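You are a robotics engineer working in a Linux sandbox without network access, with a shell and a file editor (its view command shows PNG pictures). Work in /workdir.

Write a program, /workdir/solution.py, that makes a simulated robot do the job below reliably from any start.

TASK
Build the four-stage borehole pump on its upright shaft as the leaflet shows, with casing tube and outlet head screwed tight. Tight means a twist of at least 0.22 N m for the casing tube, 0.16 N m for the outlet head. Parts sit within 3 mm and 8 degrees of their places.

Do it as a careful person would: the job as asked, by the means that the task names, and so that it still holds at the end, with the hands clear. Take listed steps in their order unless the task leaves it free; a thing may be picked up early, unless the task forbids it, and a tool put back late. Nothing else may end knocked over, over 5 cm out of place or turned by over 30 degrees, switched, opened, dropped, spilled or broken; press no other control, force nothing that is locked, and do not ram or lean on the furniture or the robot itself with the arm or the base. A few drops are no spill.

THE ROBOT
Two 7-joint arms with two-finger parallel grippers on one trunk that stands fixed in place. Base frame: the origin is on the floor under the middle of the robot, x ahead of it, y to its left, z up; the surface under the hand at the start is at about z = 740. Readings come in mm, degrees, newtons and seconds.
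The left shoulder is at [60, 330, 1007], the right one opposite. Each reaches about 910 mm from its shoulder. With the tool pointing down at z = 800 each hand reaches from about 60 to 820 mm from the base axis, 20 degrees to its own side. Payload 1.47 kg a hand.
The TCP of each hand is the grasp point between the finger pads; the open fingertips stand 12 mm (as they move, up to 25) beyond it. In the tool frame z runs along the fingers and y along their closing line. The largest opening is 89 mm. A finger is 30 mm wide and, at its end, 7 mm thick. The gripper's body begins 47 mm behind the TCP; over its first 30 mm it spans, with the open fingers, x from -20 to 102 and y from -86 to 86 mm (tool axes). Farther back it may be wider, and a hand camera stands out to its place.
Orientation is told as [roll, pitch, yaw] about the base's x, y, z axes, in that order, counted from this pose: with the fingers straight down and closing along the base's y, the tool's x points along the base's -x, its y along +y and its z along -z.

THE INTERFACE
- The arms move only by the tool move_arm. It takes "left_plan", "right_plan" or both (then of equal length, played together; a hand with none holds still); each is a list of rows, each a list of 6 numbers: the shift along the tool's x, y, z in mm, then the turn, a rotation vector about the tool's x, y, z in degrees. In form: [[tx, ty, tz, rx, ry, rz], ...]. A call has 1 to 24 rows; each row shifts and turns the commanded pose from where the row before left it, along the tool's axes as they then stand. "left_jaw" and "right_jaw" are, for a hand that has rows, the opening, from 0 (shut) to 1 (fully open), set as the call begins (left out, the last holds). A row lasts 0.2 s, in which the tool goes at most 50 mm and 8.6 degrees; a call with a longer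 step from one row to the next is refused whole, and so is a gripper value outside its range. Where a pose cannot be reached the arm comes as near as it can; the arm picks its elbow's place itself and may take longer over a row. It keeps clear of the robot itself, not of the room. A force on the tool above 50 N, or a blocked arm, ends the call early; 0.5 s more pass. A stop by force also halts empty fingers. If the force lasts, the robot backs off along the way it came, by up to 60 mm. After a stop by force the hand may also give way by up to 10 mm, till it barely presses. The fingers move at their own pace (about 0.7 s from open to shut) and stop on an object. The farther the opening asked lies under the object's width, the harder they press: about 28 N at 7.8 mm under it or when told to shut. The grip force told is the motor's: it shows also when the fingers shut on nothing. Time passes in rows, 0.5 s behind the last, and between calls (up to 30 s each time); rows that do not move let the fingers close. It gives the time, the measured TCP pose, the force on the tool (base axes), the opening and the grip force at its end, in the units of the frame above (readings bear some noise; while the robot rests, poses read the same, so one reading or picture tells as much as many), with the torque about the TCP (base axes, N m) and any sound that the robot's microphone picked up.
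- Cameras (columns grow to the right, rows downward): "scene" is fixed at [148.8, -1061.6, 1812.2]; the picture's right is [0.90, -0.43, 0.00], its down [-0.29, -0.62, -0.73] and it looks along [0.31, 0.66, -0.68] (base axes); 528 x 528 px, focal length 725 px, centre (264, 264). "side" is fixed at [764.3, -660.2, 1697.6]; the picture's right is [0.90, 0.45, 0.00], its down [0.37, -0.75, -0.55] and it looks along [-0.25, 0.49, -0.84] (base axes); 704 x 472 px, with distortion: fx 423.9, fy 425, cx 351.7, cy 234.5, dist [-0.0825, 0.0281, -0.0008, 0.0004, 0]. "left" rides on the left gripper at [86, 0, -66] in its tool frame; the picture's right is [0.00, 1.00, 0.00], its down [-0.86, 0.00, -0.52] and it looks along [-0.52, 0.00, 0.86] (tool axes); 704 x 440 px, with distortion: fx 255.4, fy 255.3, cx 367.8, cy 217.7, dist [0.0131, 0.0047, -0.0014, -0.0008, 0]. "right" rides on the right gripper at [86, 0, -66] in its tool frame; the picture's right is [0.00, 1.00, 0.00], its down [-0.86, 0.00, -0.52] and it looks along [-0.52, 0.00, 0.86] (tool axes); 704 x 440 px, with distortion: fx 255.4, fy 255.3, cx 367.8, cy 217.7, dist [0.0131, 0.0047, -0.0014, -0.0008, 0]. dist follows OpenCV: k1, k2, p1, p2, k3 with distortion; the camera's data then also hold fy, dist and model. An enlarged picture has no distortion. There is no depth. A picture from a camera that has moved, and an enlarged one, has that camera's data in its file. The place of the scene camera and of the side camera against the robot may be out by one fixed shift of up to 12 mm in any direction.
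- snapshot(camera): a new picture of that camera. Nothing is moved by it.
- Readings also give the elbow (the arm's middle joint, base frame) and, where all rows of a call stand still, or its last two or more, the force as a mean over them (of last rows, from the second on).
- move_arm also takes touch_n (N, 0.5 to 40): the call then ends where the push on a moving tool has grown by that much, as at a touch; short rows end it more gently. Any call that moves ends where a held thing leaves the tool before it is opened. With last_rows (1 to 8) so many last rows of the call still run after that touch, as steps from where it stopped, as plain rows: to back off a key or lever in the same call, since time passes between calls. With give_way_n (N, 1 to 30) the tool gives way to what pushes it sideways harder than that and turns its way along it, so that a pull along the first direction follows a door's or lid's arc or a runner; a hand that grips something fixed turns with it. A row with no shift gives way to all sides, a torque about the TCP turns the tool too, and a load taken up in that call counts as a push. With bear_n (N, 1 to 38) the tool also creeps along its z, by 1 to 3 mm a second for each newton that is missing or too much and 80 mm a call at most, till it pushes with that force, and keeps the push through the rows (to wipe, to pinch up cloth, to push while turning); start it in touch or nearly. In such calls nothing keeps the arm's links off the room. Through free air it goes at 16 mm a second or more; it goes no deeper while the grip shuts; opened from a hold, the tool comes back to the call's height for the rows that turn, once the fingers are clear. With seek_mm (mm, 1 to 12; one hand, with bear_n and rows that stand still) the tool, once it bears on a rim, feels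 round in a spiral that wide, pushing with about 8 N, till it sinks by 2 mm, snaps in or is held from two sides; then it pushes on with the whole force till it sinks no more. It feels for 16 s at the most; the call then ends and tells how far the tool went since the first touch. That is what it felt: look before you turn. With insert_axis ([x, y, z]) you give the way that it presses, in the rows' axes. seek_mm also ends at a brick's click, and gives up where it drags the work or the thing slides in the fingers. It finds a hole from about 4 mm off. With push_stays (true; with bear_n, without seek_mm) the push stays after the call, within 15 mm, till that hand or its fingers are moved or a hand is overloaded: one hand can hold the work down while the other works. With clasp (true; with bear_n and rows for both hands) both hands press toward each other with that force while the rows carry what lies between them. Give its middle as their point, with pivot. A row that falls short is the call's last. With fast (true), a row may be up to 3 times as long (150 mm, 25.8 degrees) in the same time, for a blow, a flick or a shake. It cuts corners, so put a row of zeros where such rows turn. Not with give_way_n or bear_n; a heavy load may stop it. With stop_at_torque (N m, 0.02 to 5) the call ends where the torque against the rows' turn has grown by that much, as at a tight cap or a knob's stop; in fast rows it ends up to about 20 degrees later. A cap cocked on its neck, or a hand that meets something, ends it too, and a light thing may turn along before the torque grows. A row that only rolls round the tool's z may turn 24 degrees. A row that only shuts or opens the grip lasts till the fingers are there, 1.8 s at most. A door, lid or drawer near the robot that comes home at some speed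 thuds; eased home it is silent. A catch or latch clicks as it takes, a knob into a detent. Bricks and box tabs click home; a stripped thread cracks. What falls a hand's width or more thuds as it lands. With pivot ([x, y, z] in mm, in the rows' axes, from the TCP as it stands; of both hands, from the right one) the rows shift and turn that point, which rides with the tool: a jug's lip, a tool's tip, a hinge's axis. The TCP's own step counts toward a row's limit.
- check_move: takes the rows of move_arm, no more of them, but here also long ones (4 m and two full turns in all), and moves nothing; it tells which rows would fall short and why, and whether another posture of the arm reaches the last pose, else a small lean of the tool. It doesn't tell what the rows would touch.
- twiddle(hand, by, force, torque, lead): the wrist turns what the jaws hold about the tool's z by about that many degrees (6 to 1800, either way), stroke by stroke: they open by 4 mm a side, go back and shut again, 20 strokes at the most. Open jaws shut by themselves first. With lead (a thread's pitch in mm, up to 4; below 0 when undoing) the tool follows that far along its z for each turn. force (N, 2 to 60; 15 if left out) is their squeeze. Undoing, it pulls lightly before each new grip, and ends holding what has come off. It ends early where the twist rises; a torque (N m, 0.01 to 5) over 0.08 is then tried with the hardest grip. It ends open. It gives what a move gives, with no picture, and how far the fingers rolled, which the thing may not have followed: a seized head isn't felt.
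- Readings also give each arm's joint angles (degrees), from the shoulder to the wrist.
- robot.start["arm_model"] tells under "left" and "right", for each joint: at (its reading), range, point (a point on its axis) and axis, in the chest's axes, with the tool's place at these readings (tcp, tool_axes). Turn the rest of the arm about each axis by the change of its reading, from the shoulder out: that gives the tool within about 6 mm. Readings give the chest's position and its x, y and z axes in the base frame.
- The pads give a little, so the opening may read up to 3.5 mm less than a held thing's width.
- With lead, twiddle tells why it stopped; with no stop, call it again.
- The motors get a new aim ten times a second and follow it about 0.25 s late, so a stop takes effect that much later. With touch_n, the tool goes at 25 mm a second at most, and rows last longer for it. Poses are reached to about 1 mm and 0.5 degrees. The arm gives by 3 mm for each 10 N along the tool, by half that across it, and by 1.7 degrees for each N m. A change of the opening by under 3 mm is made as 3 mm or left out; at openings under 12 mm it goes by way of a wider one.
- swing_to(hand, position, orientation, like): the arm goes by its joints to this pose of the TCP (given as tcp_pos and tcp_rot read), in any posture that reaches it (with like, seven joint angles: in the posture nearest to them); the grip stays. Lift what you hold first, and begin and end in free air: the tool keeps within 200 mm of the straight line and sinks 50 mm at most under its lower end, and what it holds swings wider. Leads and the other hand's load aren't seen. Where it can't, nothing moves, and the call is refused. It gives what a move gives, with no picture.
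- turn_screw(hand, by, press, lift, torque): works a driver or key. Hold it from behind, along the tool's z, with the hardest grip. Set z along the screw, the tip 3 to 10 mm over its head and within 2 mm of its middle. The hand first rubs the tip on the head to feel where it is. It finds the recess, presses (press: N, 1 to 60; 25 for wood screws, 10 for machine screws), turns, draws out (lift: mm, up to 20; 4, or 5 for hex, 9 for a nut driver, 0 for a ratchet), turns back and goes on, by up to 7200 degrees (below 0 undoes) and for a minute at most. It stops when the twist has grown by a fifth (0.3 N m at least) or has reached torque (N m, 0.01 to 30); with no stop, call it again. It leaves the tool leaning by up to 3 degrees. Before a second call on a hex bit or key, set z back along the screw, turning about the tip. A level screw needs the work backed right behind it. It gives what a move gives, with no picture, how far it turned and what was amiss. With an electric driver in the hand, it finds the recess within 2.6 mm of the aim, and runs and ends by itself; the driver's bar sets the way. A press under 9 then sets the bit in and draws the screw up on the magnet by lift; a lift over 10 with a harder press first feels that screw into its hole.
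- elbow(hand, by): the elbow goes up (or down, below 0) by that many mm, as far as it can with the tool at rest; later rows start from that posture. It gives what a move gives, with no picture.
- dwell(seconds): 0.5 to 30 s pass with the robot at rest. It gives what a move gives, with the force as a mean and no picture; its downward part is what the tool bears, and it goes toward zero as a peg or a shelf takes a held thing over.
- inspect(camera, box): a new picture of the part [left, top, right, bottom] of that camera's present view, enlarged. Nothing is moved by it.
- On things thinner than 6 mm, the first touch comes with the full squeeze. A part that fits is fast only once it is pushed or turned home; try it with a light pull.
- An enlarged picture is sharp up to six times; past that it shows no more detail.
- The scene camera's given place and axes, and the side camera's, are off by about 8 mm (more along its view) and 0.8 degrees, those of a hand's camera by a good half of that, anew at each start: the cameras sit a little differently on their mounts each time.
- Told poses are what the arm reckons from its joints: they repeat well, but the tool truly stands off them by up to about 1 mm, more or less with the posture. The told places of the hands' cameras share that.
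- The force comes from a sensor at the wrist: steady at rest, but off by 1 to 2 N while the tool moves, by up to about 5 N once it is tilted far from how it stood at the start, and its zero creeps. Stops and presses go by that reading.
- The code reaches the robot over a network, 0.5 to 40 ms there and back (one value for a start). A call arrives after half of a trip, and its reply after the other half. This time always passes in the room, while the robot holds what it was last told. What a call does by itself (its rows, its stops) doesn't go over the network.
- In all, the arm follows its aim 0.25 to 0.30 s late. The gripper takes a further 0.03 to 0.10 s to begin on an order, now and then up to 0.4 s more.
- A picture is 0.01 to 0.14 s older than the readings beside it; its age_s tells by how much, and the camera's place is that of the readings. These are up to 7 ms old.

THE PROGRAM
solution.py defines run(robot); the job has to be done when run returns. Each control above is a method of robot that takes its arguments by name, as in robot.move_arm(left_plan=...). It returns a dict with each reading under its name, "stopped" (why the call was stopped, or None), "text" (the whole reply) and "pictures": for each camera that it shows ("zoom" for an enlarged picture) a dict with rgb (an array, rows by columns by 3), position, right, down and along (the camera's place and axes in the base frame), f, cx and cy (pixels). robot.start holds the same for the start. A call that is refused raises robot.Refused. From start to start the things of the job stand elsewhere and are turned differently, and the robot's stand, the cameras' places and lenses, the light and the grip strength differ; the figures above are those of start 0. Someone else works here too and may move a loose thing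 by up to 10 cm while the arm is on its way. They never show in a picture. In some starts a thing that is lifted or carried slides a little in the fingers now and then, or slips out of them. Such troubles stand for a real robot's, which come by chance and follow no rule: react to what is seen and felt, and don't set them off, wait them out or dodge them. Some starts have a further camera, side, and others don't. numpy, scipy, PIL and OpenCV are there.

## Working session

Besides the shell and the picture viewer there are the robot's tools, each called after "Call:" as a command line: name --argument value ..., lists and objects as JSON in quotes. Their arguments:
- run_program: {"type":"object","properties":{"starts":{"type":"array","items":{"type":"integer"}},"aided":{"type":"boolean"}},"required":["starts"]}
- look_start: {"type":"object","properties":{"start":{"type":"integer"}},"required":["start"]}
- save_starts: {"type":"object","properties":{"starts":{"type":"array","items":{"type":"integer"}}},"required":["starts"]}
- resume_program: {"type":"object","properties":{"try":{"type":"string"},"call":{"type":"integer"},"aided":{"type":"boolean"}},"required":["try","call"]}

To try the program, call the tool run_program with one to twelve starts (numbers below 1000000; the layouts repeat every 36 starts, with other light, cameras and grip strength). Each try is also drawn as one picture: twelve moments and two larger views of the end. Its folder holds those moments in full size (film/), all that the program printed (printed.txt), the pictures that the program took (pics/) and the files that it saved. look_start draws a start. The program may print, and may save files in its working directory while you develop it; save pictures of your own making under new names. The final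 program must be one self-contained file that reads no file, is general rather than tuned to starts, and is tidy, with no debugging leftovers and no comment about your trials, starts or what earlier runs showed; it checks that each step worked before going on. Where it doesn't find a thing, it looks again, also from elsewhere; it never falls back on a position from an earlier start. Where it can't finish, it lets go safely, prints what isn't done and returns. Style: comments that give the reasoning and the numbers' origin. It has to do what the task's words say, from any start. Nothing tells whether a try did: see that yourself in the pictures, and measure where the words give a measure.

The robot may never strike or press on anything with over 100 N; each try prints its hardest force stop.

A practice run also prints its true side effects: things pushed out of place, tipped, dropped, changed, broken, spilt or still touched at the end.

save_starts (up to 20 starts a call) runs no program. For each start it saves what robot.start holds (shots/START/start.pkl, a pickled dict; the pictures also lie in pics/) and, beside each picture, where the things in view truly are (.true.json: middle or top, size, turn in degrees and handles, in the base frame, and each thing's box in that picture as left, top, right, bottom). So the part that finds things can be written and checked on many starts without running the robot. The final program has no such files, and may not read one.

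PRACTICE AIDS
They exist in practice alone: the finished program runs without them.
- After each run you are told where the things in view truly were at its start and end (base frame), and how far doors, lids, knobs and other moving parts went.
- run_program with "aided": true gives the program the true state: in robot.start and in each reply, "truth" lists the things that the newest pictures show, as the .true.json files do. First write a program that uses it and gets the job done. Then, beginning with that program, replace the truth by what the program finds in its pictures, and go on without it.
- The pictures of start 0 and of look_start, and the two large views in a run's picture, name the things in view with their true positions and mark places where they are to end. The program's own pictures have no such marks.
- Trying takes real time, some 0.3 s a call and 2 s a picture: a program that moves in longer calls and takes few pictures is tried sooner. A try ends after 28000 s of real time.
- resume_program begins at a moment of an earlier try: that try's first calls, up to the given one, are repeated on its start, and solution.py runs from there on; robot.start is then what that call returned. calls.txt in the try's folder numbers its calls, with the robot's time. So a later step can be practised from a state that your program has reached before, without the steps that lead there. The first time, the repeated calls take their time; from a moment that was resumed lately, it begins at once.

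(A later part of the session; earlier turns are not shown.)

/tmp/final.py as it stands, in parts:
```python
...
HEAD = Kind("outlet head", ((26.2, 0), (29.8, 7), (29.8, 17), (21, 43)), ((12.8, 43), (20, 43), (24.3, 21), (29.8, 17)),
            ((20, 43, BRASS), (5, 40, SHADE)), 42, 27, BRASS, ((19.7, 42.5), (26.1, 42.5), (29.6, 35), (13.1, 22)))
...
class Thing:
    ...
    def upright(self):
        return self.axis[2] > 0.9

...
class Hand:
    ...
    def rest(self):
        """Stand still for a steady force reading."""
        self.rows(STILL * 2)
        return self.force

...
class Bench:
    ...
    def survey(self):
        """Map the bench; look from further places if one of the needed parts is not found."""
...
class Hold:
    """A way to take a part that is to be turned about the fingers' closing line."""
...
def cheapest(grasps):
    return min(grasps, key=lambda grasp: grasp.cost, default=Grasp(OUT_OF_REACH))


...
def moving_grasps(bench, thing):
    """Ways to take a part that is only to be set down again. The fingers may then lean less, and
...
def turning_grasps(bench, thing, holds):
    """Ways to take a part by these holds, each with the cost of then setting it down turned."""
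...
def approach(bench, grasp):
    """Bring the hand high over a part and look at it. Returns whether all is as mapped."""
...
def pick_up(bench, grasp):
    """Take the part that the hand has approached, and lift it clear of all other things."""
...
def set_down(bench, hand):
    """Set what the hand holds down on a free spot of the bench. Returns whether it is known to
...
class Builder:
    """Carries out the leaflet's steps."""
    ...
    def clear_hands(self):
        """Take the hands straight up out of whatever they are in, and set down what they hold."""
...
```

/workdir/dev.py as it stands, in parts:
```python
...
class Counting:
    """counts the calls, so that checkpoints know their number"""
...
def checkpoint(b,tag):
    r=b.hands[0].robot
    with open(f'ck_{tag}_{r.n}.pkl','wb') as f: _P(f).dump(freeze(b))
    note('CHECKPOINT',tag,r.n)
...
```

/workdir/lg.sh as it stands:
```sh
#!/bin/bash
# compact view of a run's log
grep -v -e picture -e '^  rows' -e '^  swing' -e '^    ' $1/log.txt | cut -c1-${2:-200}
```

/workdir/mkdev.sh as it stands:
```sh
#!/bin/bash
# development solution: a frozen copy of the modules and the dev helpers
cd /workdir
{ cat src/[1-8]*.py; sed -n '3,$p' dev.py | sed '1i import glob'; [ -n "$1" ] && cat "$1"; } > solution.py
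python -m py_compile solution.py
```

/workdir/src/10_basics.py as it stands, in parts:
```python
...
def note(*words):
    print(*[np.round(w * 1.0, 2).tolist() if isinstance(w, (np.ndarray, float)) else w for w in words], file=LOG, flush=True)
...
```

View /workdir/runs/049_start12/film.png

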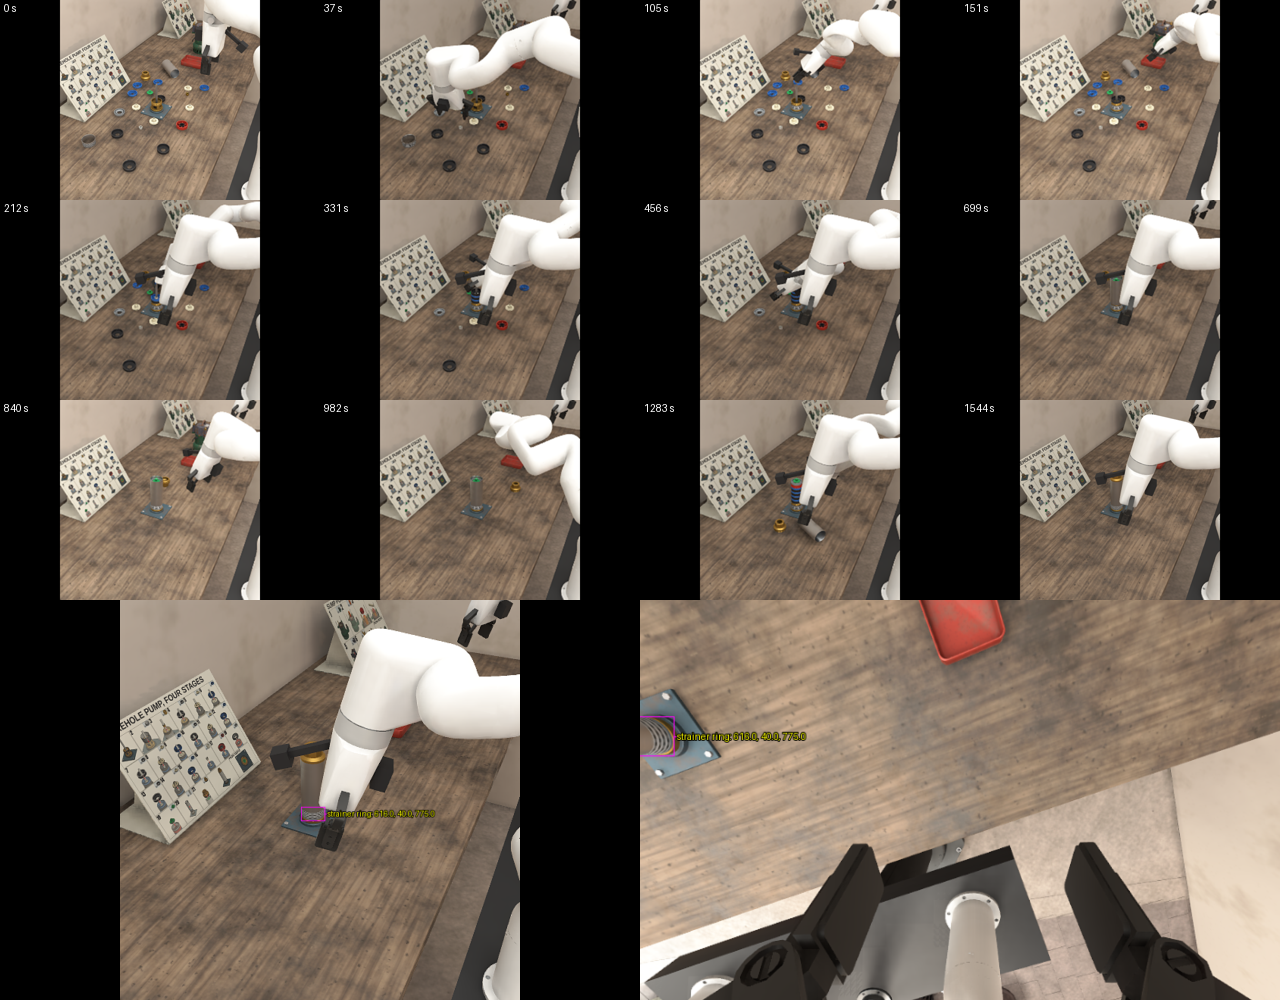

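```bash
cd /workdir; for f in runs/0[34]*/log.txt; do awk -v f=$f '/^TAKE/{k=$2" "$3" "$4" "$5" "$6" "$7" "$8" "$9} /^  shut/{n=0} /^  rows/{n++; last=$0} /left the tool/&&/EVENT/{split(last,a," "); print f, k, "| move",n,"rows",a[5], $3,$4,$5, $8,$9, ($0~/thud/?"thud":"")}' $f; done | cut -c1-220; grep -n -B3 -A1 "LOST" runs/049_start12/log.txt | cut -c1-260
```

```text
runs/030_start1/log.txt stage diffuser [691.22, -25.46, 740.0] left heading -90.0 | move 1 rows 5 stopped in row hand): the 
runs/031_start4/log.txt valve seat [802.31, 308.81, 740.0] left heading 52.5 | move 2 rows 11 [675.8, 161.9, 952.1] row 5 thud
runs/031_start9/log.txt outlet head [699.13, -465.61, 740.0] right heading 45.0 | move 1 rows 6 [693.7, -470.6, 910.8] row 4 
runs/036_start9/log.txt casing tube [580.06, -328.69, 740.0] left heading -68.56 | move 1 rows 6 [567.2, -294.9, 979.7] row 6 thud
runs/036_start9/log.txt casing tube [419.56, -180.99, 740.0] left heading 255.0 | move 1 rows 6 [419.9, -173.9, 1011.3] row 5 
runs/041_start5/log.txt stage cup [352.0, -19.8, 740.0] left heading 30.0 | move 1 rows 5 [345.4, -23.0, 948.0] row 5 thud
runs/042_start9/log.txt outlet head [699.13, -465.61, 740.0] [0.0, 0.0, 1.0] | move 1 rows 6 [693.8, -471.7, 916.7] row 4 
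runs/042_start9/log.txt casing tube [399.56, -59.59, 740.0] [-0.0, -0.0, -1.0] | move 1 rows 6 [393.8, -65.4, 981.4] row 5 
runs/043_start0/log.txt bearing spider [718.5, 349.23, 740.0] [-0.0, -0.0, -1.0] | move 1 rows 5 [716.2, 359.7, 944.0] row 5 thud
runs/044_start0/log.txt valve seat [600.84, 159.35, 740.0] [0.0, 1.0, 0.0] | move 1 rows 5 [600.9, 180.0, 918.0] row 5 
runs/045_start12/log.txt poppet [714.4, -78.99, 740.0] [0.0, 0.0, 1.0] left | move 3 rows 1 [605.5, 37.1, 966.0] row 1 
runs/045_start12/log.txt outlet head [812.84, -210.35, 740.0] [0.0, 0.0, 1.0] | move 1 rows 6 [809.0, -216.6, 1000.4] row 6 thud
runs/045_start4/log.txt stage cup [493.5, 257.88, 740.0] [0.0, 0.0, 1.0] | move 1 rows 5 [489.3, 259.9, 887.6] row 4 
runs/045_start4/log.txt bearing spider [732.72, 161.79, 740.0] [0.0, 0.0, 1.0] | move 2 rows 6 [609.3, 74.6, 947.1] row 5 thud
runs/045_start9/log.txt valve seat [350.0, 136.22, 740.0] [0.0, 0.0, 1.0] | move 2 rows 8 [481.5, -38.7, 948.7] row 6 thud
runs/045_start9/log.txt outlet head [699.26, -466.11, 740.0] [0.0, 0.0, 1.0] | move 8 rows 4 [678.4, -207.4, 867.1] row 4 thud
runs/045_start9/log.txt casing tube [399.53, -60.07, 740.0] [-0.0, -0.0, -1.0] | move 1 rows 6 [392.8, -64.5, 1015.4] row 6 thud
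runs/049_start12/log.txt outlet head [600.97, -259.83, 740.0] [-0.67, 0.67, -0.32] | move 1 rows 6 [601.3, -255.7, 987.9] row 6 thud
runs/049_start12/log.txt outlet head [630.47, -239.21, 740.0] [-0.93, -0.2, -0.32] | move 1 rows 6 [627.6, -240.4, 985.5] row 6 thud
53-  shut 59.3
54-  rows right 525 883.4 6 {} tcp [601.3, -255.7, 987.9] err [-0.27, 0.31, 1.02] j [25, 4, -9, 115, -34, 50, -99] F [-0.3, -0.7, 0.3] w 0.0 stopped in row 6 (right hand): the held thing left the tool; the commanded pose is now the measured one 
55-  EVENT 883.4 [601.3, -255.7, 987.9] stopped in row 6 (right hand): the held thing left the tool; the commanded pose is now the measured one ['heard: thud']
56:LOST right [601.3, -255.7, 987.9] 0.0
57-SETBACK fit the outlet head it slipped out of the fingers
--
91-  shut 59.3
92-  rows right 562 940.3 6 {} tcp [627.6, -240.4, 985.5] err [-0.16, -0.61, 0.54] j [4, 6, 2, 144, -11, -33, 6] F [-0.1, -1.2, 0.9] w 0.0 stopped in row 6 (right hand): the held thing left the tool; the commanded pose is now the measured one 
93-  EVENT 940.3 [627.6, -240.4, 985.5] stopped in row 6 (right hand): the held thing left the tool; the commanded pose is now the measured one ['heard: thud']
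94:LOST right [627.6, -240.4, 985.5] 0.0
95-SETBACK fit the outlet head it slipped out of the fingers
```

```bash
cd /workdir; cat > e9.py <<'EOF'

def run(robot):
    robot=Counting(robot);b=Builder(robot);bench=b.bench
    bench.survey();checkpoint(b,'surveyed')
    for i in range(6):
        t=[t for t in bench.things if t.kind is HEAD]
        if not t: break
        t=t[0]
        try:
            g=cheapest(turning_grasps(bench,t,[Hold(60,-35,(0,8)),Hold(44,-45,(0,8))]) if t.upright() else moving_grasps(bench,t))
            if g.cost>900: note('NONE');break
            if approach(bench,g):
                pick_up(bench,g)
                note('  weight',g.hand.rest())
                if not set_down(bench,g.hand): bench.survey()
            bench.tried=[]
        except (Setback,robot.Refused) as e:
            note('SETBACK',e);b.clear_hands();bench.survey()
    checkpoint(b,'end')
EOF
./mkdev.sh e9.py
```

```text
(no output)
```

Call:
run_program --starts '[3,13]'

```text
start 3: the program ran to its end; ended at 539 s after 269 calls; force stops 0; side effects: none; picture: runs/050_start3/film.png
truly, at the start (base frame, mm): strainer ring middle [351.0, 223.0, 753.0], turned -139.0 degrees; thrust spacer middle [496.0, 77.0, 746.0], turned -161.0 degrees; stage cup middle [765.0, 254.0, 748.0], turned 66.0 degrees; stage impeller middle [480.0, -34.0, 750.0], turned 76.0 degrees; stage diffuser middle [529.0, -113.0, 746.0], turned 26.0 degrees; stage cup middle [534.0, 435.0, 748.0], turned 6.0 degrees; stage impeller middle [870.0, -147.0, 750.0], turned 151.0 degrees; stage diffuser middle [382.0, -206.0, 746.0], turned -86.0 degrees; stage cup middle [429.0, 107.0, 748.0], turned 34.0 degrees; stage impeller middle [320.0, 17.0, 750.0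], turned 147.0 degrees; stage diffuser middle [596.0, -3.0, 746.0], turned -131.0 degrees; stage cup middle [641.0, 245.0, 748.0], turned -52.0 degrees; stage impeller middle [401.0, 1.0, 750.0], turned 52.0 degrees; stage diffuser middle [817.0, -257.0, 746.0], turned 136.0 degrees; bearing sleeve middle [737.0, 155.0, 745.0], turned -37.0 degrees; bearing spider middle [667.0, 104.0, 749.0], turned -68.0 degrees
truly, at the end (base frame, mm): strainer ring middle [351.0, 223.0, 753.0], turned -139.0 degrees; thrust spacer middle [496.0, 77.0, 746.0], turned -161.0 degrees; stage cup middle [765.0, 254.0, 748.0], turned 66.0 degrees; stage impeller middle [480.0, -34.0, 750.0], turned 76.0 degrees; stage diffuser middle [529.0, -113.0, 746.0], turned 26.0 degrees; stage cup middle [534.0, 435.0, 748.0], turned 6.0 degrees; stage impeller middle [870.0, -147.0, 750.0], turned 151.0 degrees; stage diffuser middle [382.0, -206.0, 746.0], turned -86.0 degrees; stage cup middle [429.0, 107.0, 748.0], turned 34.0 degrees; stage impeller middle [320.0, 17.0, 750.0], turned 147.0 degrees; stage diffuser middle [596.0, -3.0, 746.0], turned -131.0 degrees; stage cup middle [641.0, 245.0, 748.0], turned -52.0 degrees; stage impeller middle [401.0, 1.0, 750.0], turned 52.0 degrees; stage diffuser middle [817.0, -257.0, 746.0], turned 136.0 degrees; bearing sleeve middle [737.0, 155.0, 745.0], turned -37.0 degrees; bearing spider middle [667.0, 104.0, 749.0], turned -68.0 degrees

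start 13: the program ran to its end; ended at 531 s after 281 calls; force stops 0; side effects: none; picture: runs/050_start13/film.png
truly, at the start (base frame, mm): strainer ring middle [748.0, -56.0, 753.0], turned -5.0 degrees; thrust spacer middle [680.0, -47.0, 746.0], turned -158.0 degrees; stage cup middle [420.0, 31.0, 748.0], turned -55.0 degrees; stage impeller middle [703.0, 209.0, 750.0], turned 68.0 degrees; stage diffuser middle [665.0, -197.0, 746.0], turned -85.0 degrees; stage cup middle [572.0, -124.0, 748.0], turned -155.0 degrees; stage impeller middle [762.0, -133.0, 750.0], turned -4.0 degrees; stage diffuser middle [422.0, -152.0, 746.0], turned 51.0 degrees; stage cup middle [508.0, 331.0, 748.0], turned -82.0 degrees; stage impeller middle [592.0, -242.0, 750.0], turned -7.0 degrees; stage diffuser middle [775.0, -206.0, 746.0], turned -63.0 degrees; stage cup middle [602.0, 292.0, 748.0], turned 84.0 degrees; stage impeller middle [680.0, -297.0, 750.0], turned 107.0 degrees; stage diffuser middle [811.0, -308.0, 746.0], turned 129.0 degrees; bearing sleeve middle [639.0, -27.0, 745.0], turned 40.0 degrees; bearing spider middle [498.0, 248.0, 749.0], turned 159.0 degrees
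truly, at the end (base frame, mm): strainer ring middle [748.0, -56.0, 753.0], turned -5.0 degrees; thrust spacer middle [680.0, -47.0, 746.0], turned -158.0 degrees; stage cup middle [420.0, 31.0, 748.0], turned -55.0 degrees; stage impeller middle [703.0, 209.0, 750.0], turned 68.0 degrees; stage diffuser middle [665.0, -197.0, 746.0], turned -85.0 degrees; stage cup middle [572.0, -124.0, 748.0], turned -155.0 degrees; stage impeller middle [762.0, -133.0, 750.0], turned -4.0 degrees; stage diffuser middle [422.0, -152.0, 746.0], turned 51.0 degrees; stage cup middle [508.0, 331.0, 748.0], turned -82.0 degrees; stage impeller middle [592.0, -242.0, 750.0], turned -7.0 degrees; stage diffuser middle [775.0, -206.0, 746.0], turned -63.0 degrees; stage cup middle [602.0, 292.0, 748.0], turned 84.0 degrees; stage impeller middle [680.0, -297.0, 750.0], turned 107.0 degrees; stage diffuser middle [811.0, -308.0, 746.0], turned 129.0 degrees; bearing sleeve middle [639.0, -27.0, 745.0], turned 40.0 degrees; bearing spider middle [498.0, 248.0, 749.0], turned 159.0 degrees
```

```bash
cd /workdir; for s in 3 13; do ./lg.sh runs/050_start$s 150 | grep -v -e 'lying casing' -e leaflet -e ignored -e MAP -e calib -e 'turned by' -e CHECK; done
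```

```text
TAKE outlet head [656.58, -158.51, 740.0] [0.0, 0.0, 1.0] right heading -60.0 lean 44.0 75.6 14.67
  faces 0.84 0.49
  located [0.0, 0.74, 0.0] 0.84 True
  located [0.15, -0.4, 0.0] 0.75 True
  shut 59.6
  weight [0.3, 0.4, -4.6]
SET DOWN outlet head 7.18 [660.0, -140.0, 740.0] 90.0 [0.5, -0.87, 0.02]
  stood [0.01, 0.2, -0.3]
  lying outlet head 3 [674.33, -142.27, -66.28, 0.7]
TAKE outlet head [674.33, -142.27, 740.0] [0.38, -0.87, -0.32] right heading -66.28 lean -30.0 75.6 8.88
  located [0.3, -1.63, 0.0] 0.7 True
  located [0.3, -0.69, 0.0] 0.82 True
  shut 59.6
  weight [0.3, -0.2, -3.6]
SET DOWN outlet head 8.97 [680.0, -140.0, 740.0] 90.0 [0.23, -0.17, 0.96]
  stood [-0.08, -0.21, -2.25]
TAKE outlet head [677.5, -139.21, 740.0] [0.0, 0.0, 1.0] right heading -45.0 lean 44.0 75.6 14.7
  faces 0.85 0.52
  located [0.44, 0.74, 0.0] 0.85 True
  located [-0.35, -0.44, 0.0] 0.75 True
  shut 59.6
  weight [0.4, 0.6, -3.9]
SET DOWN outlet head 8.07 [660.0, -140.0, 740.0] 90.0 [0.26, -0.96, 0.02]
  stood [-1.34, -0.06, -0.71]
  lying outlet head 3 [669.86, -146.69, -80.0, 0.69]
TAKE outlet head [669.86, -146.69, 740.0] [0.16, -0.93, -0.32] right heading -80.0 lean -30.0 75.6 12.78
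  located [0.07, -1.48, 0.0] 0.71 True
  located [-0.05, -1.48, 0.0] 0.75 True
  shut 59.2
  weight [0.4, 0.2, -3.6]
SET DOWN outlet head 8.08 [680.0, -160.0, 740.0] 90.0 [0.18, -0.22, 0.96]
  stood [-0.22, 0.13, 1.71]
TAKE outlet head [676.67, -156.7, 740.0] [0.0, 0.0, 1.0] right heading -45.0 lean 44.0 75.6 14.72
  faces 0.83 0.49
  located [-0.37, 0.44, 0.0] 0.83 True
  located [-0.05, -0.44, 0.0] 0.74 True
  shut 59.6
  weight [0.6, 0.2, -4.0]
SET DOWN outlet head 11.12 [660.0, -140.0, 740.0] 90.0 [0.26, -0.96, 0.02]
  stood [0.16, -0.33, 0.13]
  lying outlet head 3 [662.05, -149.23, -74.14, 0.69]
TAKE outlet head [662.05, -149.23, 740.0] [0.26, -0.91, -0.32] right heading -74.14 lean -30.0 75.6 8.57
  located [-0.07, -1.48, 0.0] 0.7 True
  located [0.25, -0.94, 0.0] 0.8 True
  shut 59.6
  weight [0.8, -0.3, -3.5]
SET DOWN outlet head 8.58 [660.0, -140.0, 740.0] 90.0 [0.21, -0.2, 0.96]
  stood [0.26, 0.86, -5.8]
TAKE outlet head [491.38, -310.2, 740.0] [0.0, 0.0, 1.0] left heading 0.0 lean 60.0 75.6 14.42
  faces 0.79 0.41
  located [-0.22, -0.3, 0.0] 0.79 True
  located [0.3, 0.35, 0.0] 0.7 True
SETBACK the arm does not reach
TAKE outlet head [491.28, -310.24, 740.0] [0.0, 0.0, 1.0] left heading 255.0 lean 60.0 75.6 14.55
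  faces 0.83 0.44
  located [-0.96, -0.07, 0.0] 0.83 True
  located [0.2, -0.69, 0.0] 0.69 True
SETBACK the arm does not reach
TAKE outlet head [491.5, -310.16, 740.0] [0.0, 0.0, 1.0] right heading 90.0 lean 44.0 75.6 16.24
  faces 0.88 0.5
  located [0.07, 0.15, 0.0] 0.88 True
  located [0.0, -0.05, 0.0] 0.72 True
  shut 59.5
  weight [0.6, 0.3, -3.6]
SET DOWN outlet head 7.4 [500.0, -320.0, 740.0] 90.0 [0.0, 1.0, 0.02]
  stood [-0.19, 0.66, -0.14]
  lying outlet head 3 [492.22, -310.44, 85.38, 0.58]
TAKE outlet head [492.22, -310.44, 740.0] [0.08, 0.94, -0.32] right heading 85.38 lean -30.0 75.6 10.25
  located [-0.07, 1.11, 0.0] 0.6 True
  located [0.1, 0.94, 0.0] 0.63 True
  shut 59.2
  weight [0.2, 0.7, -3.4]
SET DOWN outlet head 10.56 [400.0, 160.0, 740.0] 90.0 [0.24, -0.16, 0.96]
  stood [-0.74, 0.88, -5.75]
TAKE outlet head [396.36, 162.01, 740.0] [0.0, 0.0, 1.0] right heading -15.0 lean 44.0 75.6 14.7
  faces 0.87 0.48
  located [1.56, -0.15, 0.0] 0.87 True
  located [0.0, 0.15, 0.0] 0.75 True
  shut 59.2
  weight [0.1, 0.8, -3.6]
SET DOWN outlet head 9.6 [400.0, 160.0, 740.0] 177.0 [0.97, -0.26, 0.02]
  stood [0.08, 0.33, -1.08]
  lying outlet head 3 [404.85, 143.02, -4.71, 0.53]
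TAKE outlet head [404.85, 143.02, 740.0] [0.94, -0.08, -0.32] right heading -4.71 lean -30.0 75.6 8.06
  located [2.22, 0.96, 0.0] 0.66 True
  located [1.14, -0.25, 0.0] 0.73 True
  shut 59.2
  weight [0.6, 0.6, -3.1]
SET DOWN outlet head 8.31 [400.0, 160.0, 740.0] 90.0 [0.24, -0.16, 0.96]
  stood [1.16, -0.17, 0.83]
```

```bash
cd /workdir; grep -n -B9 "SETBACK the arm" runs/050_start13/log.txt | grep -v picture| cut -c1-220
```

```text
48-  rows left 31 74.2 2 {'touch_n': 6.0} tcp [479.4, -310.9, 761.6] err [-0.24, -0.4, 2.95] j [82, 73, -28, 58, -47, 45, 110] F [0.1, 0.2, 2.5] w 76.5  
50-  located [0.3, 0.35, 0.0] 0.7 True
51-  rows left 33 75.0 1 {} tcp [479.4, -310.9, 761.5] err [-0.54, -0.75, 2.85] j [82, 73, -28, 58, -47, 45, 110] F [0.3, 0.3, 2.6] w 76.5  
52-  rows left 34 76.0 2 {} tcp [479.4, -310.9, 761.5] err [-0.54, -0.75, 2.85] j [82, 73, -28, 58, -47, 45, 110] F [0.3, 0.3, 2.7] w 76.5  
53-  rows left 35 77.5 1 {} tcp [480.5, -312.5, 761.5] err [0.56, -2.35, 2.85] j [82, 73, -28, 58, -47, 45, 110] F [1.0, -1.9, 5.1] w 76.2  
54-  rows left 36 78.5 2 {} tcp [480.5, -312.5, 761.5] err [0.56, -2.35, 2.85] j [82, 74, -28, 58, -47, 45, 110] F [1.0, -1.9, 5.1] w 76.2  
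55-  rows left 37 79.3 1 {} tcp [480.6, -311.1, 761.6] err [0.66, -0.95, 2.95] j [82, 73, -28, 58, -47, 45, 111] F [3.0, -3.7, 7.1] w 76.5  
56-  rows left 38 80.3 2 {} tcp [480.6, -311.1, 761.6] err [0.66, -0.95, 2.95] j [82, 73, -28, 58, -47, 44, 111] F [2.8, -3.4, 7.1] w 76.5  
57:SETBACK the arm does not reach
--
114-  rows left 81 156.6 2 {'touch_n': 6.0} tcp [493.6, -299.4, 761.3] err [0.3, -0.21, 2.65] j [25, 71, 36, 68, 47, 32, -111] F [-1.1, -1.6, 1.2] w 76.2  
116-  located [0.2, -0.69, 0.0] 0.69 True
117-  rows left 83 157.4 1 {} tcp [493.8, -299.7, 761.3] err [0.31, 0.18, 2.65] j [25, 71, 36, 68, 47, 32, -111] F [-1.3, -1.2, 1.8] w 76.2  
118-  rows left 84 158.4 2 {} tcp [493.8, -299.7, 761.3] err [0.31, 0.18, 2.65] j [25, 71, 36, 68, 47, 32, -111] F [-1.3, -1.1, 1.8] w 76.5  
119-  rows left 85 159.2 1 {} tcp [494.3, -300.1, 761.4] err [0.81, -0.22, 2.75] j [25, 71, 36, 68, 47, 32, -111] F [-1.6, 0.5, 4.4] w 76.8  
120-  rows left 86 160.2 2 {} tcp [494.3, -300.1, 761.4] err [0.81, -0.22, 2.75] j [25, 71, 36, 68, 47, 32, -111] F [-1.5, 0.5, 4.3] w 76.8  
121-  rows left 87 161.6 1 {} tcp [494.7, -301.5, 761.0] err [1.21, -1.62, 2.35] j [26, 71, 36, 68, 47, 31, -111] F [-0.2, -1.5, 6.6] w 77.1  
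122-  rows left 88 162.6 2 {} tcp [493.9, -301.7, 761.2] err [0.41, -1.82, 2.55] j [25, 71, 36, 68, 47, 31, -111] F [-0.5, -2.1, 6.6] w 76.2  
123:SETBACK the arm does not reach
```

```bash
cd /workdir; ./mkdev.sh
```

```text
(no output)
```

Call:
run_program --starts '[5,6,8,10]'

```text
start 5: the program ran to its end; ended at 1233 s after 558 calls; force stops 0; side effects: none; picture: runs/051_start5/film.png
truly, at the start (base frame, mm): strainer ring middle [685.0, 22.0, 753.0], turned -135.0 degrees; thrust spacer middle [485.0, 95.0, 746.0], turned -67.0 degrees; stage cup middle [651.0, 202.0, 748.0], turned -91.0 degrees; stage impeller middle [445.0, 148.0, 750.0], turned 14.0 degrees; stage diffuser middle [872.0, -261.0, 746.0], turned 178.0 degrees; stage cup middle [351.0, -19.0, 748.0], turned 121.0 degrees; stage impeller middle [461.0, 11.0, 750.0], turned 114.0 degrees; stage diffuser middle [737.0, -214.0, 746.0], turned -120.0 degrees; stage cup middle [682.0, 110.0, 748.0], turned 4.0 degrees; stage impeller middle [550.0, -49.0, 750.0], turned -153.0 degrees; stage diffuser middle [665.0, -69.0, 746.0], turned -101.0 degrees; stage cup middle [838.0, 336.0, 748.0], turned -172.0 degrees; stage impeller middle [375.0, 106.0, 750.0], turned 0.0 degrees; stage diffuser middle [435.0, -176.0, 746.0], turned -88.0 degrees; bearing sleeve middle [736.0, 310.0, 745.0], turned -156.0 degrees; bearing spider middle [469.0, 353.0, 749.0], turned -178.0 degrees
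truly, at the end (base frame, mm): strainer ring middle [565.0, 40.0, 775.0], turned -125.0 degrees; thrust spacer middle [565.0, 40.0, 794.0], turned -66.0 degrees; stage cup middle [565.0, 40.0, 827.0], turned -100.0 degrees; stage impeller middle [565.0, 40.0, 833.0], turned 30.0 degrees; stage diffuser middle [565.0, 40.0, 838.0], turned -131.0 degrees; stage cup middle [565.0, 39.0, 871.0], turned 172.0 degrees; stage impeller middle [565.0, 40.0, 877.0], turned 150.0 degrees; stage diffuser middle [565.0, 40.0, 860.0], turned -99.0 degrees; stage cup middle [565.0, 40.0, 849.0], turned 5.0 degrees; stage impeller middle [565.0, 40.0, 811.0], turned -150.0 degrees; stage diffuser middle [565.0, 39.0, 816.0], turned -95.0 degrees; stage cup middle [565.0, 40.0, 805.0], turned 155.0 degrees; stage impeller middle [565.0, 40.0, 855.0], turned -30.0 degrees; stage diffuser middle [565.0, 39.0, 882.0], turned -81.0 degrees; bearing sleeve middle [565.0, 40.0, 893.0], turned 176.0 degrees; bearing spider middle [565.0, 39.0, 894.0], turned 165.0 degrees
The head finds no thread, so the tube is upside down
fit the casing tube: it slipped out of the fingers
The pump is built; casing tube and outlet head are tight.

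start 6: the program ran to its end; ended at 1325 s after 597 calls; force stops 0; side effects: none; picture: runs/051_start6/film.png
truly, at the start (base frame, mm): strainer ring middle [646.0, 156.0, 753.0], turned 6.0 degrees; thrust spacer middle [470.0, -176.0, 746.0], turned 81.0 degrees; stage cup middle [668.0, 13.0, 748.0], turned 115.0 degrees; stage impeller middle [511.0, 132.0, 750.0], turned -152.0 degrees; stage diffuser middle [580.0, -295.0, 746.0], turned 27.0 degrees; stage cup middle [765.0, -135.0, 748.0], turned -17.0 degrees; stage impeller middle [760.0, -22.0, 750.0], turned -29.0 degrees; stage diffuser middle [782.0, -390.0, 746.0], turned -103.0 degrees; stage cup middle [462.0, 230.0, 748.0], turned 15.0 degrees; stage impeller middle [547.0, -161.0, 750.0], turned 162.0 degrees; stage diffuser middle [370.0, -182.0, 746.0], turned 152.0 degrees; stage cup middle [748.0, 299.0, 748.0], turned -57.0 degrees; stage impeller middle [447.0, -224.0, 750.0], turned 88.0 degrees; stage diffuser middle [688.0, -251.0, 746.0], turned -122.0 degrees; bearing sleeve middle [714.0, 104.0, 745.0], turned 19.0 degrees; bearing spider middle [623.0, 279.0, 749.0], turned -61.0 degrees
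truly, at the end (base frame, mm): strainer ring middle [564.0, -60.0, 775.0], turned -14.0 degrees; thrust spacer middle [565.0, -60.0, 794.0], turned 60.0 degrees; stage cup middle [565.0, -60.0, 871.0], turned 116.0 degrees; stage impeller middle [565.0, -60.0, 877.0], turned 150.0 degrees; stage diffuser middle [565.0, -60.0, 838.0], turned 56.0 degrees; stage cup middle [565.0, -60.0, 805.0], turned 3.0 degrees; stage impeller middle [565.0, -60.0, 811.0], turned 150.0 degrees; stage diffuser middle [565.0, -60.0, 816.0], turned -82.0 degrees; stage cup middle [565.0, -60.0, 849.0], turned -6.0 degrees; stage impeller middle [565.0, -60.0, 833.0], turned 151.0 degrees; stage diffuser middle [565.0, -60.0, 881.0], turned 164.0 degrees; stage cup middle [565.0, -60.0, 827.0], turned -96.0 degrees; stage impeller middle [565.0, -60.0, 855.0], turned 89.0 degrees; stage diffuser middle [565.0, -60.0, 860.0], turned -101.0 degrees; bearing sleeve middle [565.0, -60.0, 893.0], turned 18.0 degrees; bearing spider middle [566.0, -60.0, 894.0], turned -58.0 degrees
fit the stage impeller: it does not sit right in the fingers
fit the stage impeller: it does not touch the bench
fit the stage impeller: it does not touch the bench
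fit the stage impeller: it does not touch the bench
fit the stage impeller: it does not touch the bench
fit the stage impeller: it does not touch the bench
The head finds no thread, so the tube is upside down
The pump is built; casing tube and outlet head are tight.

start 8: the program ran to its end; ended at 1126 s after 758 calls; force stops 0; side effects: bore casing is still touched; picture: runs/051_start8/film.png
truly, at the start (base frame, mm): strainer ring middle [592.0, 240.0, 753.0], turned 65.0 degrees; thrust spacer middle [794.0, 196.0, 746.0], turned 171.0 degrees; stage cup middle [446.0, 186.0, 748.0], turned -66.0 degrees; stage impeller middle [770.0, -57.0, 750.0], turned -68.0 degrees; stage diffuser middle [503.0, -225.0, 746.0], turned 25.0 degrees; stage cup middle [701.0, 181.0, 748.0], turned 96.0 degrees; stage impeller middle [478.0, -77.0, 750.0], turned -179.0 degrees; stage diffuser middle [596.0, -273.0, 746.0], turned -110.0 degrees; stage cup middle [730.0, 84.0, 748.0], turned -9.0 degrees; stage impeller middle [661.0, -374.0, 750.0], turned -176.0 degrees; stage diffuser middle [714.0, -218.0, 746.0], turned -121.0 degrees; stage cup middle [673.0, -19.0, 748.0], turned 92.0 degrees; stage impeller middle [766.0, -419.0, 750.0], turned -131.0 degrees; stage diffuser middle [487.0, -361.0, 746.0], turned 52.0 degrees; bearing sleeve middle [788.0, 113.0, 745.0], turned 19.0 degrees; bearing spider middle [403.0, 86.0, 749.0], turned 108.0 degrees
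truly, at the end (base frame, mm): strainer ring middle [565.0, -9.0, 775.0], turned 35.0 degrees; thrust spacer middle [565.0, -10.0, 794.0], turned 171.0 degrees; stage cup middle [566.0, -10.0, 871.0], turned -75.0 degrees; stage impeller middle [565.0, -10.0, 811.0], turned -29.0 degrees; stage diffuser middle [565.0, -10.0, 838.0], turned 45.0 degrees; stage cup middle [565.0, -10.0, 827.0], turned 66.0 degrees; stage impeller middle [565.0, -10.0, 877.0], turned -150.0 degrees; stage diffuser middle [566.0, -10.0, 816.0], turned -70.0 degrees; stage cup middle [566.0, -10.0, 805.0], turned 1.0 degrees; stage impeller middle [565.0, -10.0, 855.0], turned -149.0 degrees; stage diffuser middle [566.0, -10.0, 860.0], turned -91.0 degrees; stage cup middle [566.0, -10.0, 849.0], turned 103.0 degrees; stage impeller middle [565.0, -10.0, 833.0], turned -90.0 degrees; stage diffuser middle [566.0, -10.0, 882.0], turned 52.0 degrees; bearing sleeve middle [566.0, -10.0, 893.0], turned 0.0 degrees; bearing spider middle [567.0, -10.0, 894.0], turned 78.0 degrees
fit the casing tube: it slipped out of the fingers
fit the casing tube: it is not in its place
fit the casing tube: it is not in its place
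fit the casing tube: it is not in its place
fit the casing tube: it is not in its place
fit the casing tube: it is not in its place
fit the casing tube: it is not in its place
Not done: fit the casing tube, tighten the casing tube, fit the outlet head, tighten the outlet head

start 10: the program ran to its end; ended at 780 s after 425 calls; force stops 0; side effects: none; picture: runs/051_start10/film.png
truly, at the start (base frame, mm): strainer ring middle [741.0, -93.0, 753.0], turned -62.0 degrees; thrust spacer middle [440.0, 90.0, 746.0], turned -70.0 degrees; stage cup middle [572.0, 121.0, 748.0], turned -170.0 degrees; stage impeller middle [442.0, -278.0, 750.0], turned 177.0 degrees; stage diffuser middle [765.0, -247.0, 746.0], turned -145.0 degrees; stage cup middle [620.0, 229.0, 748.0], turned -21.0 degrees; stage impeller middle [569.0, -243.0, 750.0], turned 36.0 degrees; stage diffuser middle [660.0, -289.0, 746.0], turned -44.0 degrees; stage cup middle [712.0, 232.0, 748.0], turned -88.0 degrees; stage impeller middle [414.0, -27.0, 750.0], turned -147.0 degrees; stage diffuser middle [374.0, -185.0, 746.0], turned 52.0 degrees; stage cup middle [674.0, 12.0, 748.0], turned -58.0 degrees; stage impeller middle [458.0, -207.0, 750.0], turned 30.0 degrees; stage diffuser middle [670.0, -199.0, 746.0], turned 19.0 degrees; bearing sleeve middle [546.0, 283.0, 745.0], turned -104.0 degrees; bearing spider middle [467.0, 264.0, 749.0], turned -103.0 degrees
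truly, at the end (base frame, mm): strainer ring middle [565.0, -10.0, 775.0], turned -82.0 degrees; thrust spacer middle [565.0, -11.0, 794.0], turned -90.0 degrees; stage cup middle [566.0, -10.0, 849.0], turned -170.0 degrees; stage impeller middle [565.0, -10.0, 833.0], turned -150.0 degrees; stage diffuser middle [566.0, -10.0, 838.0], turned -125.0 degrees; stage cup middle [565.0, -10.0, 805.0], turned -52.0 degrees; stage impeller middle [565.0, -10.0, 811.0], turned 91.0 degrees; stage diffuser middle [565.0, -10.0, 882.0], turned -3.0 degrees; stage cup middle [565.0, -10.0, 871.0], turned -128.0 degrees; stage impeller middle [565.0, -10.0, 877.0], turned -90.0 degrees; stage diffuser middle [565.0, -10.0, 860.0], turned 82.0 degrees; stage cup middle [565.0, -10.0, 827.0], turned -55.0 degrees; stage impeller middle [565.0, -10.0, 855.0], turned 30.0 degrees; stage diffuser middle [565.0, -10.0, 816.0], turned 49.0 degrees; bearing sleeve middle [565.0, -9.0, 893.0], turned -122.0 degrees; bearing spider middle [565.0, -10.0, 894.0], turned -122.0 degrees
The pump is built; casing tube and outlet head are tight.
```

```bash
cd /workdir; ./lg.sh runs/051_start8 170 | grep -v -e leaflet -e ignored | awk '/CHECKPOINT 18fi/{p=1} p' | head -50; echo ------; grep -n -B22 -A16 "does not sit right" runs/051_start6/log.txt | grep -v -e picture -e '-    '| cut -c1-210 | head -50
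```

```text
CHECKPOINT 18fi 358
TAKE casing tube [348.63, -265.07, 740.0] [1.0, -0.03, 0.0] left heading -1.81 lean 30.0 76 2.91
  turned by -0.06
  located [-1.7, 2.15, 0.0] 0.59 True
  turned by 0.04
  located [0.05, 0.35, 0.0] 0.53 True
  shut 59.6
SET DOWN casing tube 2.08 [400.0, -20.0, 740.0] 90.0 [0.0, 0.0, 1.0]
  stood [0.12, 0.04, 0.32]
TAKE casing tube [400.12, -19.96, 740.0] [0.0, 0.0, 1.0] left heading 0.0 lean 44.0 75.5 1.62
  located [-2.3, -0.44, 0.0] 0.96 True
  located [-1.48, 0.0, 0.0] 0.69 True
  shut 59.6
  EVENT 575.3 [390.4, -19.5, 1011.4] stopped in row 5 (left hand): the held thing left the tool; the commanded pose is now the measured one []
LOST left [390.4, -19.5, 1011.4] 0.0
SETBACK fit the casing tube it slipped out of the fingers
  lying casing tube 8 [318.33, 609.37, 89.97, 0.2] [296.71, 78.73, 11.15, 0.12] [344.77, -4.28, 90.14, 0.11] [350.73, 44.23, 93.1, 0.1] [296.62, 43.75, 90.75, 0.1]
MAP [564.5, -9.23, 740.0] (array([828.38,  17.23, 740.  ]), np.float64(0.5)) ['casing tube']
  lying casing tube 11 [318.34, 619.69, 90.19, 0.2] [484.49, 567.72, 170.54, 0.16] [409.89, 565.26, 4.36, 0.14] [315.25, 509.01, 87.44, 0.11] [364.35, 563.44, 5.47, 0.11]
MAP [564.5, -9.23, 740.0] (array([827.36,  19.22, 740.  ]), np.float64(0.5)) ['casing tube']
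  axis left [-0.37, 1.41, 0.0] 30.0 0.73
  pressed casing tube False -12.35
SETBACK fit the casing tube it is not in its place
  lying casing tube 15 [618.88, 559.94, -0.05, 0.27] [648.11, 560.01, -0.28, 0.26] [546.85, 557.45, -3.05, 0.26] [382.44, 565.2, -0.14, 0.2] [318.76, 613.67, 90.75, 0.19]
MAP [564.5, -9.23, 740.0] (array([828.38,  17.23, 740.  ]), np.float64(0.5)) ['casing tube']
  lying casing tube 13 [543.06, 560.62, -0.42, 0.26] [643.73, 560.32, 0.05, 0.22] [318.48, 619.96, 90.38, 0.2] [251.41, 99.11, 84.61, 0.14] [314.38, 481.18, 89.79, 0.12]
MAP [564.5, -9.23, 740.0] (array([827.38,  17.22, 740.  ]), np.float64(0.5)) ['casing tube']
  axis right [1.81, -0.93, 0.0] 30.0 0.81
  pressed casing tube False -11.95
SETBACK fit the casing tube it is not in its place
  lying casing tube 6 [318.36, 613.81, 90.28, 0.19] [251.23, -54.59, 96.03, 0.19] [372.02, 565.53, -0.85, 0.13] [257.34, -270.86, 87.32, 0.13] [345.07, 10.67, 90.33, 0.1]
MAP [564.5, -9.23, 740.0] (array([828.38,  17.23, 740.  ]), np.float64(0.5)) ['casing tube']
  lying casing tube 8 [248.15, -62.85, 91.03, 0.21] [318.23, 619.77, 90.09, 0.2] [484.62, 568.09, 170.07, 0.16] [252.17, 101.57, 83.67, 0.14] [314.18, 481.53, 89.81, 0.12
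MAP [564.5, -9.23, 740.0] (array([826.5,  20. , 740. ]), np.float64(0.0)) ['casing tube']
  axis left [0.63, 2.0, 0.0] 30.0 0.71
  pressed casing tube False -11.85
SETBACK fit the casing tube it is not in its place
  lying casing tube 11 [318.75, 613.42, 90.19, 0.19] [329.43, -109.76, 133.21, 0.15] [344.82, -4.74, 89.58, 0.11] [408.94, -184.44, 88.85, 0.1] [321.99, -67.77, 114.46, 0
MAP [564.5, -9.23, 740.0] (array([828.38,  17.23, 740.  ]), np.float64(0.5)) ['casing tube']
  lying casing tube 12 [318.65, 619.52, 90.21, 0.2] [250.7, -101.21, 94.36, 0.18] [251.78, 99.21, 84.14, 0.15] [382.51, 564.52, 5.17, 0.13] [314.48, 480.9, 89.74, 0.11]
MAP [564.5, -9.23, 740.0] (array([826.5,  20. , 740. ]), np.float64(0.0)) ['casing tube']
  axis right [2.19, -0.26, 0.0] 30.0 0.75
  pressed casing tube False -11.65
SETBACK fit the casing tube it is not in its place
  lying casing tube 7 [318.74, 614.01, 90.54, 0.19] [254.67, -78.89, 97.69, 0.17] [326.82, -112.84, 135.3, 0.16] [344.48, -4.23, 90.0, 0.11] [501.79, 461.43, 100.61, 0.1]
MAP [564.5, -9.23, 740.0] (array([828.38,  17.23, 740.  ]), np.float64(0.5)) ['casing tube']
  lying casing tube 13 [479.96, 560.71, 0.38, 0.22] [501.71, 560.84, 0.19, 0.21] [251.76, -100.76, 96.03, 0.17] [486.19, 569.2, 168.76, 0.16] [251.98, 99.51, 84.09, 0.15]
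MAP [564.5, -9.23, 740.0] (array([828.38,  17.23, 740.  ]), np.float64(0.5)) ['casing tube']
  axis left [-0.3, 1.56, 0.0] 30.0 0.74
  pressed casing tube False -11.85
------
139-  located [0.59, -1.33, 0.0] 0.89 True
141-  rows left 91 160.4 3 {'left_jaw': 0.365990990990991} tcp [759.3, -15.5, 854.3] err [-0.11, 0.16, -0.08] j [6, 59, 23, 63, 28, 40, -79] F [0.9, 0.4, 0.8] w 32.5  
142-  rows left 92 163.9 2 {'touch_n': 6.0} tcp [759.5, -15.9, 779.9] err [0.09, -0.24, 0.52] j [6, 67, 24, 60, 28, 36, -84] F [0.7, 0.5, 1.0] w 32.5  
144-  located [-0.59, 0.35, 0.0] 0.75 True
145-  bore -29.26 0.97
146-  rows left 94 165.0 1 {'left_jaw': 0.0} tcp [759.3, -15.6, 779.8] err [-0.11, 0.06, 0.42] j [6, 67, 24, 61, 28, 36, -84] F [0.9, 0.7, 1.1] w 15.9  
147-  shut 15.9
148-  rows left 95 166.7 5 {} tcp [759.5, -15.6, 956.6] err [0.09, 0.06, 0.22] j [6, 52, 23, 58, 25, 49, -71] F [0.8, 0.5, 1.0] w 15.9  
149-  carry 119.26 12.4
150-  rows left 96 170.6 15 {} tcp [533.2, -91.1, 952.7] err [0.3, 0.19, 0.9] j [96, 63, -73, 75, 15, 72, 82] F [-0.5, 0.1, 0.3] w 15.9  
152-  held [1.14, -1.28, -13.33] 0.55
153-  bore -0.59 0.68
155-  axis left [1.22, -1.37, 0.0] -30.0 0.98
156-  rows left 99 171.7 1 {} tcp [560.5, -64.9, 962.8] err [0.64, 0.35, 0.67] j [94, 63, -75, 76, 16, 71, 79] F [-0.2, 0.4, 0.6] w 15.9  
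157-  rows left 100 177.1 3 {'touch_n': 6.0} tcp [560.1, -64.9, 841.7] err [0.24, 0.35, -0.75] j [94, 71, -69, 81, 21, 60, 84] F [-0.6, 0.5, 0.0] w 15.9  
158-  down False -11.43 [0.11, 0.48, 48.57]
160-  held [-0.79, -0.15, 12.89] 0.36
161:SETBACK fit the stage impeller it does not sit right in the fingers
162-  rows right 102 177.9 1 {'right_jaw': 1.0} tcp [380.2, -450.3, 1100.0] err [0.2, -0.3, 0.0] j [-20, -39, 0, 133, 0, 71, 0] F [-0.1, -0.1, 0.4] w 88.8  
163-  rows left 103 179.4 4 {} tcp [559.9, -65.3, 970.4] err [0.04, -0.05, 0.18] j [94, 61, -74, 75, 15, 71, 79] F [-0.3, 0.2, 0.6] w 15.9  
164-SET DOWN stage impeller 2.6 [520.0, 340.0, 740.0] 90.0 [0.0, -0.0, 1.0]
165-  rows left 104 182.6 11 {} tcp [517.0, 332.7, 882.9] err [0.79, -0.1, -0.23] j [98, 57, -86, 133, 19, 42, 75] F [-0.7, 0.0, 0.6] w 15.9  
166-  rows left 105 183.4 1 {} tcp [516.8, 333.1, 863.4] err [0.59, 0.3, 0.27] j [96, 57, -82, 134, 20, 39, 76] F [-0.8, 0.2, 0.3] w 15.9  
167-  rows left 106 187.3 3 {'touch_n': 6.0} tcp [516.9, 333.4, 779.4] err [0.69, 0.6, 1.27] j [88, 62, -69, 133, 25, 31, 80] F [-1.2, 0.3, 4.8] w 15.9  
168-SETBACK fit the stage impeller it does not touch the bench
169-  rows right 107 188.1 1 {'right_jaw': 1.0} tcp [380.1, -450.3, 1100.0] err [0.1, -0.3, 0.0] j [-20, -39, 0, 133, 0, 71, 0] F [0.1, 0.0, 0.0] w 88.8  
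170-  rows left 108 189.7 5 {} tcp [515.8, 333.5, 970.5] err [-0.41, 0.7, 0.35] j [103, 54, -99, 129, 14, 52, 71] F [-0.6, 0.0, 0.1] w 15.9  
171-SET DOWN stage impeller 1.38 [520.0, 340.0, 740.0] 177.0 [0.0, 0.0, 1.0]
172-  rows left 109 190.9 1 {} tcp [516.6, 333.3, 970.4] err [0.41, 0.49, 0.27] j [103, 54, -98, 129, 14, 52, 71] F [-0.7, 0.0, 0.2] w 15.9  
173-  rows left 110 192.1 3 {} tcp [516.9, 333.0, 863.0] err [0.71, 0.19, -0.13] j [96, 57, -82, 134, 20, 39, 77] F [-0.7, -0.4, 0.5] w 15.9  
174-  rows left 111 196.0 3 {'touch_n': 6.0} tcp [516.9, 333.3, 779.5] err [0.71, 0.49, 1.37] j [88, 62, -69, 133, 25, 31, 81] F [-1.7, -0.1, 5.0] w 15.9  
175-SETBACK fit the stage impeller it does not touch the bench
176-  rows right 112 196.8 1 {'right_jaw': 1.0} tcp [380.1, -450.3, 1100.0] err [0.1, -0.3, 0.0] j [-20, -39, 0, 133, 0, 71, 0] F [0.1, -0.1, 0.2] w 88.8  
177-  rows left 113 198.4 5 {} tcp [516.5, 333.5, 969.9] err [0.31, 0.69, -0.26] j [103, 54, -98, 129, 14, 52, 71] F [-0.5, 0.0, 0.2] w 15.9  
```

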